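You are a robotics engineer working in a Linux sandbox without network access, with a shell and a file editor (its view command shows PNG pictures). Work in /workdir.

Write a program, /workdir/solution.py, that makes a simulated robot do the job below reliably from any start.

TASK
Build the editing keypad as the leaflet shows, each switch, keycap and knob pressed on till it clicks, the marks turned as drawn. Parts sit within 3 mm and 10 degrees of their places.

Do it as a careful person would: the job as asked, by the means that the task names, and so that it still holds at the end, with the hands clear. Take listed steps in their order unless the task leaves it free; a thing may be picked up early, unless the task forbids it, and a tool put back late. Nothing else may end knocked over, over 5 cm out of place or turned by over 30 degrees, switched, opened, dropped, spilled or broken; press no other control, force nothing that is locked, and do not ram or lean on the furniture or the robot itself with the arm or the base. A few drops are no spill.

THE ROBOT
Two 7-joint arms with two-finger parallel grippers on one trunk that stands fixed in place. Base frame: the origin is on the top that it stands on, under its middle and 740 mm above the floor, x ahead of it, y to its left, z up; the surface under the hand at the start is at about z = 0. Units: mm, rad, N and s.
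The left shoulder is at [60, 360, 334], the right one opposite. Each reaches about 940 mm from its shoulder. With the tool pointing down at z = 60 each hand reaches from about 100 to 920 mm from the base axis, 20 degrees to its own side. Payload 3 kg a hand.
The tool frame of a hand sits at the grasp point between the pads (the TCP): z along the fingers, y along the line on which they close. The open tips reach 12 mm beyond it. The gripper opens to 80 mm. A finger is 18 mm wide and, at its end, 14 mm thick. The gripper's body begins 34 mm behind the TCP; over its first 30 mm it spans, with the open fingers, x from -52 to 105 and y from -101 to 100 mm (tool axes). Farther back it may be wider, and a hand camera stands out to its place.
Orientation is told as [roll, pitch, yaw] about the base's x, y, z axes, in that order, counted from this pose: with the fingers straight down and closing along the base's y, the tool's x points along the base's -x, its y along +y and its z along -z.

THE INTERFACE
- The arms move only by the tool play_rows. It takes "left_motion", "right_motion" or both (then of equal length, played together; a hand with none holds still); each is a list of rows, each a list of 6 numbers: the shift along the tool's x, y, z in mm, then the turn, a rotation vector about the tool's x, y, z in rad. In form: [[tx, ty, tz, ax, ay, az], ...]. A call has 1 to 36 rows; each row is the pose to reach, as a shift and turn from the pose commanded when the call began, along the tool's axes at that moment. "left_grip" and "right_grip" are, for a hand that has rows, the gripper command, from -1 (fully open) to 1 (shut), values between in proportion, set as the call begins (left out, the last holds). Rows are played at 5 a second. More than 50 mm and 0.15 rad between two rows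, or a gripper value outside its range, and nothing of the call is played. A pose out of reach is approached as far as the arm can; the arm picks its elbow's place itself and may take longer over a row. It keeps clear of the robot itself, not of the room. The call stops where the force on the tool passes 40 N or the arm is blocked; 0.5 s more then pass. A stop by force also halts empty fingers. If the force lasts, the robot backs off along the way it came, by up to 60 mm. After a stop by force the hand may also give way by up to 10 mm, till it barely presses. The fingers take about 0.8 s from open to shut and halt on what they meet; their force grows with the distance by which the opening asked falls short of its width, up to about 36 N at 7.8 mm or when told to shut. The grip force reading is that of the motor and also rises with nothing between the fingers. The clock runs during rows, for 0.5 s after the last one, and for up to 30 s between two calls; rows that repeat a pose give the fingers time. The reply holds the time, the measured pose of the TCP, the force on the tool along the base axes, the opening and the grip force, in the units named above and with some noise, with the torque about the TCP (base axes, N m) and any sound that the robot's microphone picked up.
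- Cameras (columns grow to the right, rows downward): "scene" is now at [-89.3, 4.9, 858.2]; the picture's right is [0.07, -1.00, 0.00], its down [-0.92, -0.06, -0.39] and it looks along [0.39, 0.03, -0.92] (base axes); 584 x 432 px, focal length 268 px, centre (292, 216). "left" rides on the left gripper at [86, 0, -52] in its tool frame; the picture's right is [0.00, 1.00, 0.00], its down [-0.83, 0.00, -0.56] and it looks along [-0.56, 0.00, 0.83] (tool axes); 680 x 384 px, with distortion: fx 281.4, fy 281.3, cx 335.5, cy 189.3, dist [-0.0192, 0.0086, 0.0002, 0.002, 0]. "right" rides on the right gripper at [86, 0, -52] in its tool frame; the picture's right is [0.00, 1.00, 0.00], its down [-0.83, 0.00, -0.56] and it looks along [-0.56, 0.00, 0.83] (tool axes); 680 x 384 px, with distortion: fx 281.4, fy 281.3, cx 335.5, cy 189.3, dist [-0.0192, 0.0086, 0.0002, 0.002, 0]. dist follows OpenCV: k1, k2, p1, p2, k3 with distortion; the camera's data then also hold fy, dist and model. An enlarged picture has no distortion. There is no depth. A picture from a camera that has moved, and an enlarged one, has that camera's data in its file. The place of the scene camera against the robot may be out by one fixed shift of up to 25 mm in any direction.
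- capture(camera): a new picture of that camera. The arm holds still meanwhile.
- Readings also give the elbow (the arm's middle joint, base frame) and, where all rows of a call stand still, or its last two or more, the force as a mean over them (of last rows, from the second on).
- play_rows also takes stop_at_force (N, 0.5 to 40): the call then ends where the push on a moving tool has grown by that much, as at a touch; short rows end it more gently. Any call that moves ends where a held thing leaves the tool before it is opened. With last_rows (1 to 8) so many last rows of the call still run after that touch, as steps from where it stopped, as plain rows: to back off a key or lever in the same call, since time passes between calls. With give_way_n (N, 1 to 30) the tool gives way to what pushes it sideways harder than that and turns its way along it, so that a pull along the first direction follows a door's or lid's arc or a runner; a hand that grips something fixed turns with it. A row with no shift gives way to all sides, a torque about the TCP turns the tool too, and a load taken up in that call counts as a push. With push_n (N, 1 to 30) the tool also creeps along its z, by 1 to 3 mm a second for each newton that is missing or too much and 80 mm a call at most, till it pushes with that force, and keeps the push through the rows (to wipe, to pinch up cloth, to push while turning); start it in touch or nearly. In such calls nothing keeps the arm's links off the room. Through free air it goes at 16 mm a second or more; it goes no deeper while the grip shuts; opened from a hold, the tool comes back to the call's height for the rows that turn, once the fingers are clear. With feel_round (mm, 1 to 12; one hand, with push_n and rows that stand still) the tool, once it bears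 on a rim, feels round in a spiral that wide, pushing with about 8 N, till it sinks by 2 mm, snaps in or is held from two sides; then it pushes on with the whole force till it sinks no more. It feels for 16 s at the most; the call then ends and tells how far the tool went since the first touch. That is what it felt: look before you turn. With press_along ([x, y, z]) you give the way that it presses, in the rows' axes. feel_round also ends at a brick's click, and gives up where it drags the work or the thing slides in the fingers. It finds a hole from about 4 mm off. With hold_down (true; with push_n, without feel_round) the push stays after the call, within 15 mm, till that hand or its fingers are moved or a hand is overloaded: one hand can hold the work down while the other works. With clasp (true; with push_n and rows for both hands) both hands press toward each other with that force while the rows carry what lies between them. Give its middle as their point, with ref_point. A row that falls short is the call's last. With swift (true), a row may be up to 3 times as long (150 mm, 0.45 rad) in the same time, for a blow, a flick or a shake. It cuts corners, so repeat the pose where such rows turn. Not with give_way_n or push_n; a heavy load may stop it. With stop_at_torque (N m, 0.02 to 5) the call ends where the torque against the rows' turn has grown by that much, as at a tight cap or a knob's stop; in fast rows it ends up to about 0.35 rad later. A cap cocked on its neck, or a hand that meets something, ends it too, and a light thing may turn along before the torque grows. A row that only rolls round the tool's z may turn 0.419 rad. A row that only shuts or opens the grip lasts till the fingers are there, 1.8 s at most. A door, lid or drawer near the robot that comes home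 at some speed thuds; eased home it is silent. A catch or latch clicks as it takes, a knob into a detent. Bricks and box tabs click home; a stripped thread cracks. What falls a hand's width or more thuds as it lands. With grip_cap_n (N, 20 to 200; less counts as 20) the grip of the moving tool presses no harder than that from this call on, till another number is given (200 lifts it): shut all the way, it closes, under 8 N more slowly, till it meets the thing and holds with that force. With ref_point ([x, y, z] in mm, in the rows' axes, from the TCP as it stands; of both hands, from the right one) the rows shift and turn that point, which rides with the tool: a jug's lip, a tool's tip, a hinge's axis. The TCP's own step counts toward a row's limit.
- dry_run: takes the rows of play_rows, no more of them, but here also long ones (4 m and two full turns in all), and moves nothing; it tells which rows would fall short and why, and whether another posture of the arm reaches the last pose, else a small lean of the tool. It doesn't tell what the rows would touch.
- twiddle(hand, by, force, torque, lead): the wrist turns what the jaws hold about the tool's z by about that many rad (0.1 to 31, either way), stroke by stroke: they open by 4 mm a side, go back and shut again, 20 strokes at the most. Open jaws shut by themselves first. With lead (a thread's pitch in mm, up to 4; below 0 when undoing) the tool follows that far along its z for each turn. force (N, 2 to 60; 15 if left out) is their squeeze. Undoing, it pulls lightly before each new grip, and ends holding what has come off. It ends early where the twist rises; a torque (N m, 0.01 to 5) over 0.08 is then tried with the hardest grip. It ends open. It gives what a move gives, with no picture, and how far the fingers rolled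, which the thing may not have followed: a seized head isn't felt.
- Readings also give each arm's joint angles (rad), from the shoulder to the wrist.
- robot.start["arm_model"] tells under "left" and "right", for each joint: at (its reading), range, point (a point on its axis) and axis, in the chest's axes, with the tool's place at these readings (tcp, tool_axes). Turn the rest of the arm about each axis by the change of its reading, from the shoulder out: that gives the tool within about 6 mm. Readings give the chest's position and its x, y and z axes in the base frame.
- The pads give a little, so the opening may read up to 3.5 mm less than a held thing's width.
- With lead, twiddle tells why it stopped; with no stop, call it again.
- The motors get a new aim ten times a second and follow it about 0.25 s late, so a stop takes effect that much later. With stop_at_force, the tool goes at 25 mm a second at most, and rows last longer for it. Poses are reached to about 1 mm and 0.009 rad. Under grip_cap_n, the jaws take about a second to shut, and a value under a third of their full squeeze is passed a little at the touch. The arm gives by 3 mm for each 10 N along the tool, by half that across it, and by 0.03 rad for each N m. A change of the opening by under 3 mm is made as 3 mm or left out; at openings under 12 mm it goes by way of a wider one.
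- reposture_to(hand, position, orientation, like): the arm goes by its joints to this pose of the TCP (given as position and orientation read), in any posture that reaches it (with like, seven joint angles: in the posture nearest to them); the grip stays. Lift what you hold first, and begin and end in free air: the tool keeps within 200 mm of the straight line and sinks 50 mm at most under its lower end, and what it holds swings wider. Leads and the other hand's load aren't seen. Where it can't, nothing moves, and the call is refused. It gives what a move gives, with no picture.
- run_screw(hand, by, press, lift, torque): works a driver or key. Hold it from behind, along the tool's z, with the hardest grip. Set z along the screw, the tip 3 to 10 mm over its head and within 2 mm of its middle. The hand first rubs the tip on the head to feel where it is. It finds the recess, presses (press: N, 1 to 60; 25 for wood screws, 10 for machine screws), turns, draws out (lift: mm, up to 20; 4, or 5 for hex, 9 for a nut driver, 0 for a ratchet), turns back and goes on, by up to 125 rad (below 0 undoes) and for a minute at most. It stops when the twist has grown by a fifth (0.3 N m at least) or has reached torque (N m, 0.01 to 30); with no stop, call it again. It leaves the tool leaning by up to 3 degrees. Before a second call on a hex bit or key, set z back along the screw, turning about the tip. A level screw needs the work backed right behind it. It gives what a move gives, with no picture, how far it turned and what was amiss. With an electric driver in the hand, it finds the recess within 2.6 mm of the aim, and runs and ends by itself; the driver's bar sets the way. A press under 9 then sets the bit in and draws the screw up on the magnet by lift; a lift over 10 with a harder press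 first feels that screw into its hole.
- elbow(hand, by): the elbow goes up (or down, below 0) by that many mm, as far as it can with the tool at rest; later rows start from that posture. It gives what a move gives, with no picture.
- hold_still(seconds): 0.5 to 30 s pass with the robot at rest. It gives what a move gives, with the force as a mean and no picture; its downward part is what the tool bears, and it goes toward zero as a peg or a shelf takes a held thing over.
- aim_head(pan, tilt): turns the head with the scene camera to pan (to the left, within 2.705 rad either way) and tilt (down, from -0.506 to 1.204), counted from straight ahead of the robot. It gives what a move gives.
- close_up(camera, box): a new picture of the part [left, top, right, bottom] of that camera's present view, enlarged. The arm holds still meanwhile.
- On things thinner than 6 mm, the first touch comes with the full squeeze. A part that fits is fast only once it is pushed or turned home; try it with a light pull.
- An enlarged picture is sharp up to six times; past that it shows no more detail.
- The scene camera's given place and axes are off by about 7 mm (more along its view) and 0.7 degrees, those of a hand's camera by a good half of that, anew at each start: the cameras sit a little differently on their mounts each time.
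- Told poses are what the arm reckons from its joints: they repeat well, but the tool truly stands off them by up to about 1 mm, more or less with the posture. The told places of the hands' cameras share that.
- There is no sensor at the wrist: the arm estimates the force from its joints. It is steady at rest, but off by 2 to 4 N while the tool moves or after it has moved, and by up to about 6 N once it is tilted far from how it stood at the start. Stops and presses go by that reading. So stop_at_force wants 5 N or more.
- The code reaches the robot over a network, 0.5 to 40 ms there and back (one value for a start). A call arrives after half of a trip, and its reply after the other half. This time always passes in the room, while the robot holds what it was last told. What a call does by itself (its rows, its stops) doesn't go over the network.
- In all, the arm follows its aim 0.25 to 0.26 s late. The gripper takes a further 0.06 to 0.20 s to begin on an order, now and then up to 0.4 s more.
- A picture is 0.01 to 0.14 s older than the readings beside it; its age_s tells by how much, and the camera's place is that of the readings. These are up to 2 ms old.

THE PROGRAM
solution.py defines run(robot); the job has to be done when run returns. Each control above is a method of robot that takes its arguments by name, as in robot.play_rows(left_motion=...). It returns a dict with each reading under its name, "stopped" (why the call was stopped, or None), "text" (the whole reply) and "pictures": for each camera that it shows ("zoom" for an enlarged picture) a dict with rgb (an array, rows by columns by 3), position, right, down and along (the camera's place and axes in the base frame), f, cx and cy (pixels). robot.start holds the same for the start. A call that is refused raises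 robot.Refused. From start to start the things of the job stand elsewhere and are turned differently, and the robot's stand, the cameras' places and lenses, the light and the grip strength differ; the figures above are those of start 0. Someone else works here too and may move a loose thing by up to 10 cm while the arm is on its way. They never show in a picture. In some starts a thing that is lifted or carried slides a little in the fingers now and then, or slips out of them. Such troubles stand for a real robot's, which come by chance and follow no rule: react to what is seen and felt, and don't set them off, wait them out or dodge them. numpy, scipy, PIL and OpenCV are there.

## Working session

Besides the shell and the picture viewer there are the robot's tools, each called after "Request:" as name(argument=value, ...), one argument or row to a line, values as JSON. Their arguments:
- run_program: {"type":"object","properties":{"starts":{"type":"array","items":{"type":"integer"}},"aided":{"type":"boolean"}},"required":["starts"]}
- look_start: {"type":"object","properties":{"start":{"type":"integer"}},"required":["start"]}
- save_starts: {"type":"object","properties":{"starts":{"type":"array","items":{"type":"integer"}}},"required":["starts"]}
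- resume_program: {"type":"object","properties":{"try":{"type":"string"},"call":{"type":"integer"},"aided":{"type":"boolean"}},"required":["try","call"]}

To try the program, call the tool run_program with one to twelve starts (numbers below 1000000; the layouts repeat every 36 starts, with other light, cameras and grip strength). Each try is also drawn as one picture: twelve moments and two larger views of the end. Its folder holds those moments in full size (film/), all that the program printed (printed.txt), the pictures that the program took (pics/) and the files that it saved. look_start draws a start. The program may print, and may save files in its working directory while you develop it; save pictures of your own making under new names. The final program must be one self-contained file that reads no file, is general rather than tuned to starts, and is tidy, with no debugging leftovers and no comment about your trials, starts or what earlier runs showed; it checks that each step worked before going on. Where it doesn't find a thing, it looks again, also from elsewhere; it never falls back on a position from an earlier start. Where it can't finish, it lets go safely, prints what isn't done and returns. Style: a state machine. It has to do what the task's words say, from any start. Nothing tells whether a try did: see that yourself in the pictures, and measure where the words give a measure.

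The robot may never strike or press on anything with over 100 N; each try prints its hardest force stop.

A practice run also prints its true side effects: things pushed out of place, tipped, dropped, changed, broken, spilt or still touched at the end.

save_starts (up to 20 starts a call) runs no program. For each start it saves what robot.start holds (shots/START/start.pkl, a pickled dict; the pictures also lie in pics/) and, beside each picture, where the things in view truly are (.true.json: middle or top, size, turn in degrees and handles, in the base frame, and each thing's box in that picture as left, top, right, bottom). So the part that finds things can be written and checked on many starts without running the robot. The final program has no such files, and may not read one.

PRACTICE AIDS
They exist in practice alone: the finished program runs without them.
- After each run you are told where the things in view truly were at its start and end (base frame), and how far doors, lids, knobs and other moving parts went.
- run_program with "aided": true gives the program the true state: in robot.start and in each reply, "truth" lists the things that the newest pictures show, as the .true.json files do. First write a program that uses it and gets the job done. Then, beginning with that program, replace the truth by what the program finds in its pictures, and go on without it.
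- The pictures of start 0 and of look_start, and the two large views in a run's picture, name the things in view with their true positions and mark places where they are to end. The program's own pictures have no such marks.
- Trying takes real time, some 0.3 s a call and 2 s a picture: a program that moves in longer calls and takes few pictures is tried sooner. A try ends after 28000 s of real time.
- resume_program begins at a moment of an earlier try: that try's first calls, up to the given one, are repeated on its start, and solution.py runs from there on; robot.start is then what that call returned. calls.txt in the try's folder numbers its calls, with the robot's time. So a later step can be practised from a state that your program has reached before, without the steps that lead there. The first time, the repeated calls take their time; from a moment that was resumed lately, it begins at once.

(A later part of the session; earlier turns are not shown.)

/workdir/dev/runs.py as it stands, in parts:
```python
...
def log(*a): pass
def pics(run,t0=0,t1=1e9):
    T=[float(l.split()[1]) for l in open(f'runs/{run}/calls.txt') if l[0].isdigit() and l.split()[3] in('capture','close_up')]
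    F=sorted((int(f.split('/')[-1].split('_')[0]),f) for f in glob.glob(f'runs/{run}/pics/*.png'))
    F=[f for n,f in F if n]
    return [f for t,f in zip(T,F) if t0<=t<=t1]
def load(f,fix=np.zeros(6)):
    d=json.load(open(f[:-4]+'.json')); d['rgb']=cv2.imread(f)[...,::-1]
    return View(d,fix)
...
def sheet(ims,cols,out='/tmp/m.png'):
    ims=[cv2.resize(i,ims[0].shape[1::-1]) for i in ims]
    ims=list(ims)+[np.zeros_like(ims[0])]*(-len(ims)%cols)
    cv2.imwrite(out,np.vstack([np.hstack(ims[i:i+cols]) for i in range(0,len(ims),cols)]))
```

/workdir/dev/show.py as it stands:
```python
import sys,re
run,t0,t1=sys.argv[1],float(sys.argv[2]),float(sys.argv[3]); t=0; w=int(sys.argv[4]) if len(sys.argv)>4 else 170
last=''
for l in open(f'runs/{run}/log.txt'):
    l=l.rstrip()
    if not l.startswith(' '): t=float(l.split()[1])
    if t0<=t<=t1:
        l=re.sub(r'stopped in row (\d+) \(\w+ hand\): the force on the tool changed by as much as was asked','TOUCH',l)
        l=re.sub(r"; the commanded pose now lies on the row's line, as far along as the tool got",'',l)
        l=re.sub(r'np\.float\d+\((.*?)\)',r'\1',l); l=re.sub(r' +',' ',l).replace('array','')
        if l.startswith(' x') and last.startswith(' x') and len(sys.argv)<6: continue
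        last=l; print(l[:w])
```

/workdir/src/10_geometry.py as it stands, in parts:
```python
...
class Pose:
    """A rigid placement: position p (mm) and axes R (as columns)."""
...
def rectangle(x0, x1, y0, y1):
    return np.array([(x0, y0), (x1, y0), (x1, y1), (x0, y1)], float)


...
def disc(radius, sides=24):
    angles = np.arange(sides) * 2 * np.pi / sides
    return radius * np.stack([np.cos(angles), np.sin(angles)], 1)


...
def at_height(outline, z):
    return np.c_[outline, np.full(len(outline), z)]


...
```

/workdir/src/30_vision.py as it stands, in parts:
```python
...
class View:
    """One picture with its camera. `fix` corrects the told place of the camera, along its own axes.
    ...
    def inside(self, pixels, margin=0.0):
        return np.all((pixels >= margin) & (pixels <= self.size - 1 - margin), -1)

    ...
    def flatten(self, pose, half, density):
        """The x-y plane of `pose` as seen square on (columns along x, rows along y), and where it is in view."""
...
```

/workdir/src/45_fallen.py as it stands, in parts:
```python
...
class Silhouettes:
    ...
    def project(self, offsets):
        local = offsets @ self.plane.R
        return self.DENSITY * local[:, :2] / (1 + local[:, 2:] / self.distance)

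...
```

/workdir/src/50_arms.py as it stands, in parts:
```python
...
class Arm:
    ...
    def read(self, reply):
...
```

```bash
cd /workdir && python dev/show.py 024_start7 790 900 900 | cut -c1-700 | head -12; python dev/show.py 024_start12 825 900 900 | cut -c1-700 | head -14;  python dev/show.py 024_start6 1050 1200 900 | cut -c1-400 | head -12; for s in 7 12 6; do python dev/brief.py runs/024_start$s | awk '{printf "%s %s %s | ", $1,$2,$3}'; echo; done
```

```text
push_home 793.70
 . right 799.50 TOUCH snap [271.3 253.4 47.2] [-1.9 1.8 0.9] 0.00
 home -0.68 True [-1.9 1.8 0.9]
check 801.40
 after [0.29 0.16 0. ] 0.00 0.85
choose 801.40
 x left [166.16 464.79 16.28 3.62 -0.5 ] 3 row 8, 9, 10 (row 8: the arm would meet the robot's body; short by 65.0 mm and 0.0 rad; another posture of the arm reaches the last pose)
survey 812.30
 case [286.26 224.3 -0.16] -112.04 [ 0.35 -0.12 -0.69]
 parts [('orang', 202, -169), ('purpl', 64, 125), ('pink ', 386, 113), ('knob', 352, -40), ('knob', 316, 95), ('blue ', 378, 69), ('black', 352, 155), ('white', 416, 184), ('yello', 391, 307), ('green', 538, -70), ('red k', 423, -44), ('switc', 152, 457)] []
choose 819.30
 x left [166.16 464.79 16.28 3.62 -0.5 ] 3 row 8, 9, 10 (row 8: the arm would meet the robot's body; short by 66.0 mm and 0.0 rad; another posture of the arm reaches the last pose)
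press 826.20
 . right 827.90 TOUCH None [185.1 167.1 39.4] [-1.9 -0.1 -1. ] 14.60
 touch 1.40 False
 . right 829.30 TOUCH None [184.9 167. 39.2] [-0.6 -1.2 -0.6] 14.60
 push 1.60 False [-0.6 -1.2 -0.6]
 circle 3.70 False [-0.6 -4.4 0.3] [ 0.04 -0.59]
push_home 834.20
 . right 839.50 TOUCH snap [186.4 166.6 47.1] [-1. -1. 1.7] 0.00
 home -0.97 True [-1. -1. 1.7]
check 841.20
 after [0.36 0.04 0. ] -0.16 0.96
choose 841.20
survey 841.20
 case [209.74 120.02 0.45] -88.27 [-0.04 0.4 -0.28]
survey 1056.70
 case [257.62 165.15 -0.27] -90.35 [-0.11 -1.23 -0.35]
 parts [('knob', 114, 514)] []
choose 1064.20
survey 1073.50
 case [257.66 165.16 -0.23] -90.42 [0.04 0.01 0.04]
 parts [('knob', 114, 514)] []
choose 1081.50
survey 1092.20
 case [257.65 165.12 -0.25] -90.41 [-0.01 -0.04 -0.02]
 parts [('knob', 114, 514)] []
choose 1100.10
== runs/024_start7  | <find_case> <survey> <search> | 133 x26 l | 164 x14 l | 263 l swit(420,457)>s1 | 299 x2 l | 338 l swit(260,59)>s3 | 424 l swit(315,485)>s3 | 461 l swit(260,59)>s4 | 496 x8 l | 533 x2 l | 575 x10 l | 612 x2 r | 651 x6 l | 688 x8 r | 730 x4 l | 762 r swit(391,12)>s8 | 
== runs/024_start12  | <find_case> <survey> <search> | 111 x14 l | 137 l swit(259,238,-0.3)>Non | 164 l case(135,124)>Non | 193 x4 l | 236 l case(143,92)>Non | 266 x4 l | 304 l case(193,70)>Non | 327 x1 l | 355 l swit(326,89)>s3 | 388 l swit(260,-9)>s4 | 418 l swit(356,395)>s5 | 450 x2 r | 493 r swit(227,450,-0.5)>Non | 536 r swit(301,-107)>s6 | 566 l swit(193,401,0.8)>Non | 604 l swit(412,-250)>s8 | 640 x8 l | 666 l swit(300,-110)>s9 | 748 l swit(409,-249)>s9 | 796 x4 r | 
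== runs/024_start6  | <find_case> <find_case> <survey> | 354 x53 l | 382 x4 l | 418 x2 l | 455 x6 l | 492 x8 r | 534 r swit(140,246,-0.5)>Non | 564 r swit(380,71)>s6 | 590 r swit(175,168)>Non | 613 r swit(380,193)>s7 | 639 x4 r | 659 r swit(380,211)>s8 | 685 x3 l | 723 l swit(380,210)>s9 | 759 x1 l | 788 x4 l | 819 l whit(279,24)>whi | 837 l gree(167,-25)>gre | 862 l oran(297,-110)>ora | 890 l blac(396,131)>bla | 918 x2 r | 954 r red(433,19)>red | 978 r pink(130,153)>pin | 999 r blue(447,276)>blu | 1023 r knob(174,118)>k1 | 
```

```bash
cd /workdir && python dev/show.py 024_start7 801 813 260 all | cut -c1-260 | head -12; python dev/show.py 024_start12 841 900 900 | cut -c1-600 | head -5; python dev/show.py 024_start12 450 700 200 | grep -v "creep\|TOUCH\|^ x\|^choose\|^take\|^carry\|^approach\|circle\|push \|case \[\|^check\|after\|^aim\|^press\|held\|home" | cut -c1-220; cat dev/data.py | head -20
```

```text
check 801.40
 after [0.29 0.16 0. ] 0.00 0.85
choose 801.40
 x left [166.16 464.79 16.28 3.62 -0.5 ] 3 row 8, 9, 10 (row 8: the arm would meet the robot's body; short by 65.0 mm and 0.0 rad; another posture of the arm reaches the last pose)
 x left [166.16 464.79 18.78 3.62 -0.5 ] 3 row 8, 9, 10 (row 8: the arm would meet the robot's body; short by 65.0 mm and 0.0 rad; another posture of the arm reaches the last pose)
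 x left [168.83 466.18 16.28 3.62 -0.5 ] 3 row 8, 9, 10 (row 8: the arm would meet the robot's body; short by 60.0 mm and 0.0 rad; another posture of the arm reaches the last pose)
 x left [168.83 466.18 18.78 3.62 -0.5 ] 3 row 8, 9, 10 (row 8: the arm would meet the robot's body; short by 60.0 mm and 0.0 rad; another posture of the arm reaches the last pose)
survey 812.30
 case [286.26 224.3 -0.16] -112.04 [ 0.35 -0.12 -0.69]
 parts [('orang', 202, -169), ('purpl', 64, 125), ('pink ', 386, 113), ('knob', 352, -40), ('knob', 316, 95), ('blue ', 378, 69), ('black', 352, 155), ('white', 416, 184), ('yello', 391, 307), ('green', 538, -70), ('red k', 423, -44), ('switc', 152, 457)] []
check 841.20
 after [0.36 0.04 0. ] -0.16 0.96
choose 841.20
survey 841.20
 case [209.74 120.02 0.45] -88.27 [-0.04 0.4 -0.28]
 JOB right switch [273.96 368.3 16. 2.1 0. ] -> switch 1 [227.9 196. 40.23 1.6 0. ] 1
 seen [-0.9 0.41 0. ] 0.95
 gripped 0.60 14.60
 touch 0.30 False
 JOB right switch [227.21 450.25 16.28 2.49 -0.5 ] -> None [ 300.11 -115. 16.28 1.59 -0.5 ] 3
 seen [-0.73 0.41 0. ] 0.97
 gripped -0.78 14.60
set_down 518.60
 set down [ 299.5 -109.23 8.34] [('green keycap', ([271.94, -64.54, 0. ]))]
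search 525.60
 JOB right switch [ 300.76 -106.64 16. 1.54 0. ] -> switch 6 [183.41 194.82 40.16 1.59 0. ] 1
 seen [0.09 0.14 0. ] 0.94
 gripped 0.10 14.60
 touch 1.19 False
 JOB left switch [193.47 401.07 16.01 -0.49 0.85] -> None [ 402. -250.15 16.01 3.16 0.85] 3
 seen [-0.2 -0.19 0. ] 0.98
 gripped -0.11 14.60
set_down 597.00
 set down [ 409.8 -250.63 9.15] [('switch', ([ 411.84, -249.77, -0. ]))]
 JOB left switch [ 411.84 -249.77 16. -1.52 0. ] -> switch 8 [184.48 144.95 40.34 -1.55 0. ] 1
 seen [ 0.1 -2.09 0. ] 0.99
 gripped -0.10 14.60
 touch 3.20 False
 JOB left switch [212.82 329.32 16.01 0.17 0.85] -> None [ 300.17 -118. 16.01 -1.55 0.85] 1
 seen [-0.51 -0.03 0. ] 0.97
 gripped 0.39 14.60
set_down 659.50
 set down [ 300.35 -109.62 8.55] [('switch', ([ 300.14, -109.59, 0. ]))]
 JOB left switch [ 300.14 -109.59 16. -1.55 0. ] -> switch 9 [186.3 120.13 40.48 -1.55 0. ] 1
 seen [ 0.34 -0.9 0. ] 0.99
 gripped -0.20 14.60
 touch 1.99 False
import pickle,glob,numpy as np,sys
sys.path.insert(0,'dev')
exec(''.join(open(f).read() for f in sorted(glob.glob('src/*.py'))))
np.set_printoptions(precision=2,suppress=True,linewidth=170)
def survey(s):
    D=pickle.load(open(glob.glob(f'runs/01[123]_start{s}/survey.pkl')[0],'rb'))
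    V=[View(list(o['pictures'].values())[0]) for o in D]
    T={}
    import json
    for t in [t for o in D for t in o['truth']]+[t for f in glob.glob(f'shots/{s}/pics/*.true.json') for t in json.load(open(f))['things']]:
        T[(t['name'],tuple(t['centre']))]=t
    return V,list(T.values())
```

```bash
cd /workdir && grep -h ASTRAY runs/024_start{8,11,12}/log.txt | sed 's/  */ /g' | cut -c1-330; python dev/show.py 024_start2 452 480 200 | cut -c1-200; python dev/show.py 024_start6 819 830 200 | cut -c1-200; python dev/show.py 024_start11 230 250 200 | grep -v ASTRAY | cut -c1-200;
```

```text
 ASTRAY [-0.15 0.17 15.7 0. 0. -0. ] [ 1.63 0.04 -0.29 3.03 0.17 0.07 1.57] {'stopped': None, 'right hand out of reach, approached as far as the arm can': 'row 1 (row 1: joint 4 at its end (1 is at the shoulder); short by 15.0 mm and 0.0 rad)', "right joints allow a turn about the tool's z of": [1.222, -5.236]}
 ASTRAY [ 0.71 0.9 7.5 -0.01 -0. -0. ] [ 2.84 0.13 -1.38 3. 0.82 0.17 1.04] {'stopped': None, 'right hand out of reach, approached as far as the arm can': 'row 1 (row 1: joint 1, 4 at its end (1 is at the shoulder); short by 7.0 mm and 0.0 rad)', "right joints allow a turn about the tool's z of": [1.222, -4.887]}
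 ASTRAY [ 118.54 -143.54 126.77 -0.01 -0. 0. ] [ 2.86 0.14 -1.41 2.99 0.81 0.18 1.03] {'stopped': None, 'right hand out of reach, approached as far as the arm can': 'row 1 (row 1: joint 1 at its end (1 is at the shoulder); short by 35.0 mm and 0.0 rad)', "right joints allow a turn about the tool's z of": [1.222, -4.887]}
 ASTRAY [ 2.35 7.79 -2.4 0.01 0.01 0.06] [ 0.7 1.35 1.06 1.14 -0.83 1.18 -1.44] {'stopped': None, 'right hand out of reach, approached as far as the arm can': 'row 24 (row 24: the arm would meet the other arm; short by 9.0 mm and 0.07 rad)', "right joints allow a turn about the tool's z of": [0.0, -1.047]}
 ASTRAY [-0.76 -0.01 4.8 0. 0. 0. ] [ 2.85 0.2 -1.45 2.98 0.97 0.25 0.84] {'stopped': None, 'right hand out of reach, approached as far as the arm can': 'row 1 (row 1: joint 1 at its end (1 is at the shoulder); short by 4.0 mm and 0.0 rad)', "right joints allow a turn about the tool's z of": [1.222, -4.712]}
 ASTRAY [ 92.95 -143.78 125.47 0. 0. 0. ] [ 2.86 0.24 -1.45 2.96 1.01 0.28 0.81] {'stopped': None, 'right hand out of reach, approached as far as the arm can': 'row 1 (row 1: joint 1 at its end (1 is at the shoulder); short by 40.0 mm and 0.0 rad)', "right joints allow a turn about the tool's z of": [1.222, -4.712]}
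 ASTRAY [-95.57 72.76 32.48 -0. -0. 0.01] [-0.13 -1.41 1.51 2.81 1.43 1.3 -2.85] {'stopped': None, 'right hand out of reach, approached as far as the arm can': "row 3 (row 3: the arm would meet the robot's body; short by 38.0 mm and 0.0 rad)", "right joints allow a turn about the tool's z of": [0.175, -0.698]}
 ASTRAY [ 175.66 -143.48 100.7 -0. -0. 0. ] [-0.6 0.48 1.34 2.69 2.14 -0.57 -3.64] {'stopped': None, 'left hand out of reach, approached as far as the arm can': 'row 3 (row 3: joint 6, 7 at its end (1 is at the shoulder); short by 42.0 mm and 0.0 rad)', "left joints allow a turn about the tool's z of": [0.0, -6.283]}
 ASTRAY [ 17.2 133. 57.3 -0. -0.03 1.27] [ 0.16 0.24 0.66 2.38 2.85 -0.57 -3.36] {'stopped': None, 'left hand out of reach, approached as far as the arm can': 'row 7 (row 7: joint 5, 6 at its end (1 is at the shoulder); short by 7.0 mm and 0.07 rad)', "left joints allow a turn about the tool's z of": [0.349, -5.411]}
 ASTRAY [187.4 42.86 96.4 -0.01 -0. -0. ] [-0.12 0.44 0.77 2.31 2.56 -0.57 -3.64] {'stopped': None, 'left hand out of reach, approached as far as the arm can': 'row 3 (row 3: joint 6, 7 at its end (1 is at the shoulder); short by 44.0 mm and 0.017 rad)', "left joints allow a turn about the tool's z of": [0.0, -5.934]}
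 ASTRAY [-17.69 -64.37 17.8 -0. 0. -0. ] [-0.42 -1.29 1.42 2.65 1.3 1.39 -2.56] {'stopped': None, 'left hand out of reach, approached as far as the arm can': "row 4 (row 4: the arm would meet the robot's body; short by 30.0 mm and 0.0 rad)", "left joints allow a turn about the tool's z of": [1.745, 0.0]}
 ASTRAY [-0.71 0.17 20.3 -0. 0. -0. ] [ 2.85 0.19 -1.44 3. 1. 0.23 -1.11] {'stopped': None, 'left hand out of reach, approached as far as the arm can': 'row 1 (row 1: joint 1, 4 at its end (1 is at the shoulder); short by 9.0 mm and 0.0 rad)', "left joints allow a turn about the tool's z of": [2.618, -3.316], 'stops so far': '6,
check 452.20
 after [-0.05 -0.82 0. ] -0.00 1.00
choose 452.20
 JOB right white keycap [ 257.41 -171.49 13.5 1.79 0. ] -> white keycap [304.99 80.8 47.94 4.65 0. ] 1
approach 452.20
 seen [ 0.17 -0.12 -0. ] 1.00
take 456.10
 creep [0.02 0.52 0.2 ] [0.23 0.17 0.12]
 gripped 0.20 17.00
carry 461.10
aim 467.50
 held [ 0.03 0.59 -0.19] [-0.06 -0.34 -0.35] 1.00 1.00 [ 0.49 0.59 13.51]
 case [330.98 150.43 -0.25] 86.53 [ 0.45 -0.64 0.2 ]
mishap 467.50
 MISHAP 17.00 [304.9 81.1 77.3]
carry 468.70
set_down 475.20
 creep [-0.21 0.13 0.44] [0.11 0.23 0.24]
 set down [ 310.01 -110.11 5.7 ] [('white keycap', ([ 310.45, -109.44, -0. ]))]
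take 822.60
 creep [-0.13 -0.68 0.8 ] [0.11 0.11 0.25]
 . left 828.30 stopped in row 1 (left hand): the force on the tool passed its limit at 40 N (the readings are from after the stop); the commanded pose is now the measured one None [279.8 22.1 22.4] [0
 gripped 8.90 0.00
take 233.80
 creep [1.14 0.11 0.1 ] [ 0.4 -0. -0.01]
 gripped 0.10 14.60
carry 238.60
 x left [ 210.65 -123.64 40.57 4.68 0. ] 1 row 3, 4 (row 3: joint 5, 6 at its end (1 is at the shoulder); short by 94.0 mm and 0.105 rad; another posture of the arm reaches the last pose)
 reposture refused
 x left [ 210.65 -123.64 40.57 4.68 0. ] 1 row 1, 2, 3 (row 1: joint 5, 6 at its end (1 is at the shoulder); short by 36.0 mm and 0.052 rad; another posture of the arm reaches the last pose)
mishap 245.50
 MISHAP 14.60 [312.1 134. 140.9]
carry 246.80
set_down 249.10
 creep [-0.38 0.71 -0.24] [ 0.29 0.23 -0.25]
 set down [399.79 260.94 7.54] [('switch', ([399.75, 261.02, 0. ]))]
```

```bash
cd /workdir && cat > /tmp/a.py <<'E'
exec(open('/workdir/dev/runs.py').read())
run='024_start16'
l=[l for l in open(f'runs/{run}/log.txt') if l.split()[:1]==['scene']][0]
n=[float(v) for v in re.findall(r'-?\d+\.?\d*',l)]; fix=np.r_[n[:3],np.radians(n[3:6])]
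fs=pics(run,533-11,534)
acc=np.zeros((2*2*520+1,2*2*150+1,3),np.float32)
for f in fs:
    v=load(f,fix)
    if v.focal[0]<1000 or v.told.p[2]<700: continue
    im,seen=v.flatten(Pose((40,0,3)),(150,520),2); acc[seen]=im[seen]
im=np.ascontiguousarray(acc[...,::-1].astype(np.uint8))
def px(p): return np.round((np.array(p)-(40,0)+(150,520))*2).astype(np.int32)
for s in(1,-1):
    cv2.polylines(im,[px(disc(100)+(60,360*s))],True,(0,0,255),1)
    h=np.vstack([disc(74),[(8,96),(8,-96),(-155,85),(-155,-85)]]); h=h[ConvexHull(h).vertices]
    cv2.polylines(im,[px(h+(60,360*s))],True,(0,255,0),1)
cv2.polylines(im,[px(disc(50))],True,(0,0,255),1)
cv2.imwrite('/tmp/m.png',cv2.resize(im.transpose(1,0,2)[::-1,::-1],None,fx=.7,fy=.7,interpolation=cv2.INTER_AREA))
d=pickle.load(open('shots/16/start.pkl','rb'))
print(d['arm_model']['left']['range'])
E
python /tmp/a.py
```

```text
[[-2.86234, 2.86234], [-1.72788, 1.72788], [-2.86234, 2.86234], [0.10472, 3.03687], [-2.86234, 2.86234], [-0.57596, 3.12414], [-3.64774, 2.07694]]
```

View /tmp/m.png

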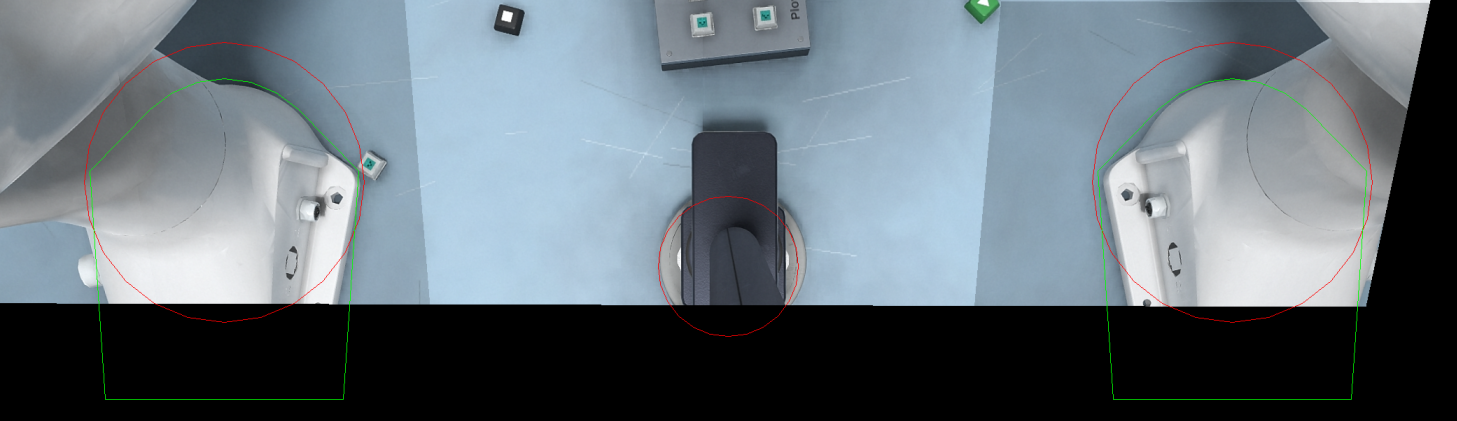

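```bash
cd /workdir && cat > /tmp/a.py <<'E'
exec(open('/workdir/dev/runs.py').read())
best=[]
for run in('024_start12','024_start16','024_start8'):
  for f in glob.glob(f'runs/{run}/pics/*[tf]t.png')+glob.glob(f'runs/{run}/pics/*right.png'):
    d=json.load(open(f[:-4]+'.json')); d['rgb']=np.zeros((384,680,3)); v=View(d)
    P=np.array([(0,0,0),(0,0,90),(90,0,0)])
    if v.inside(v.project(P),15).all() and ((P-v.camera.p)@v.camera.R[:,2]>30).all(): best.append((np.linalg.norm(v.camera.p),f,v.camera.p))
best.sort(key=lambda b:b[0]); print(len(best),best[:4])
ims=[]
for _,f,_ in best[:1]+best[3:4]:
    v=load(f); im=cv2.imread(f)
    for z in(0,50,100): cv2.polylines(im,[np.round(v.project(at_height(disc(50),z))).astype(np.int32)],True,(0,0,255),1)
    cv2.polylines(im,[np.round(v.project(at_height(rectangle(0,95,-30,30),0))).astype(np.int32)],True,(0,255,0),1)
    ims.append(im)
sheet(ims,2)
E
python /tmp/a.py
```

```text
2 [(np.float64(335.35168107525567), 'runs/024_start8/pics/027_left.png', array([263.9, -43.5, 202.3])), (np.float64(356.1453916590807), 'runs/024_start12/pics/027_right.png', array([251.5, 150. , 202.7]))]
```

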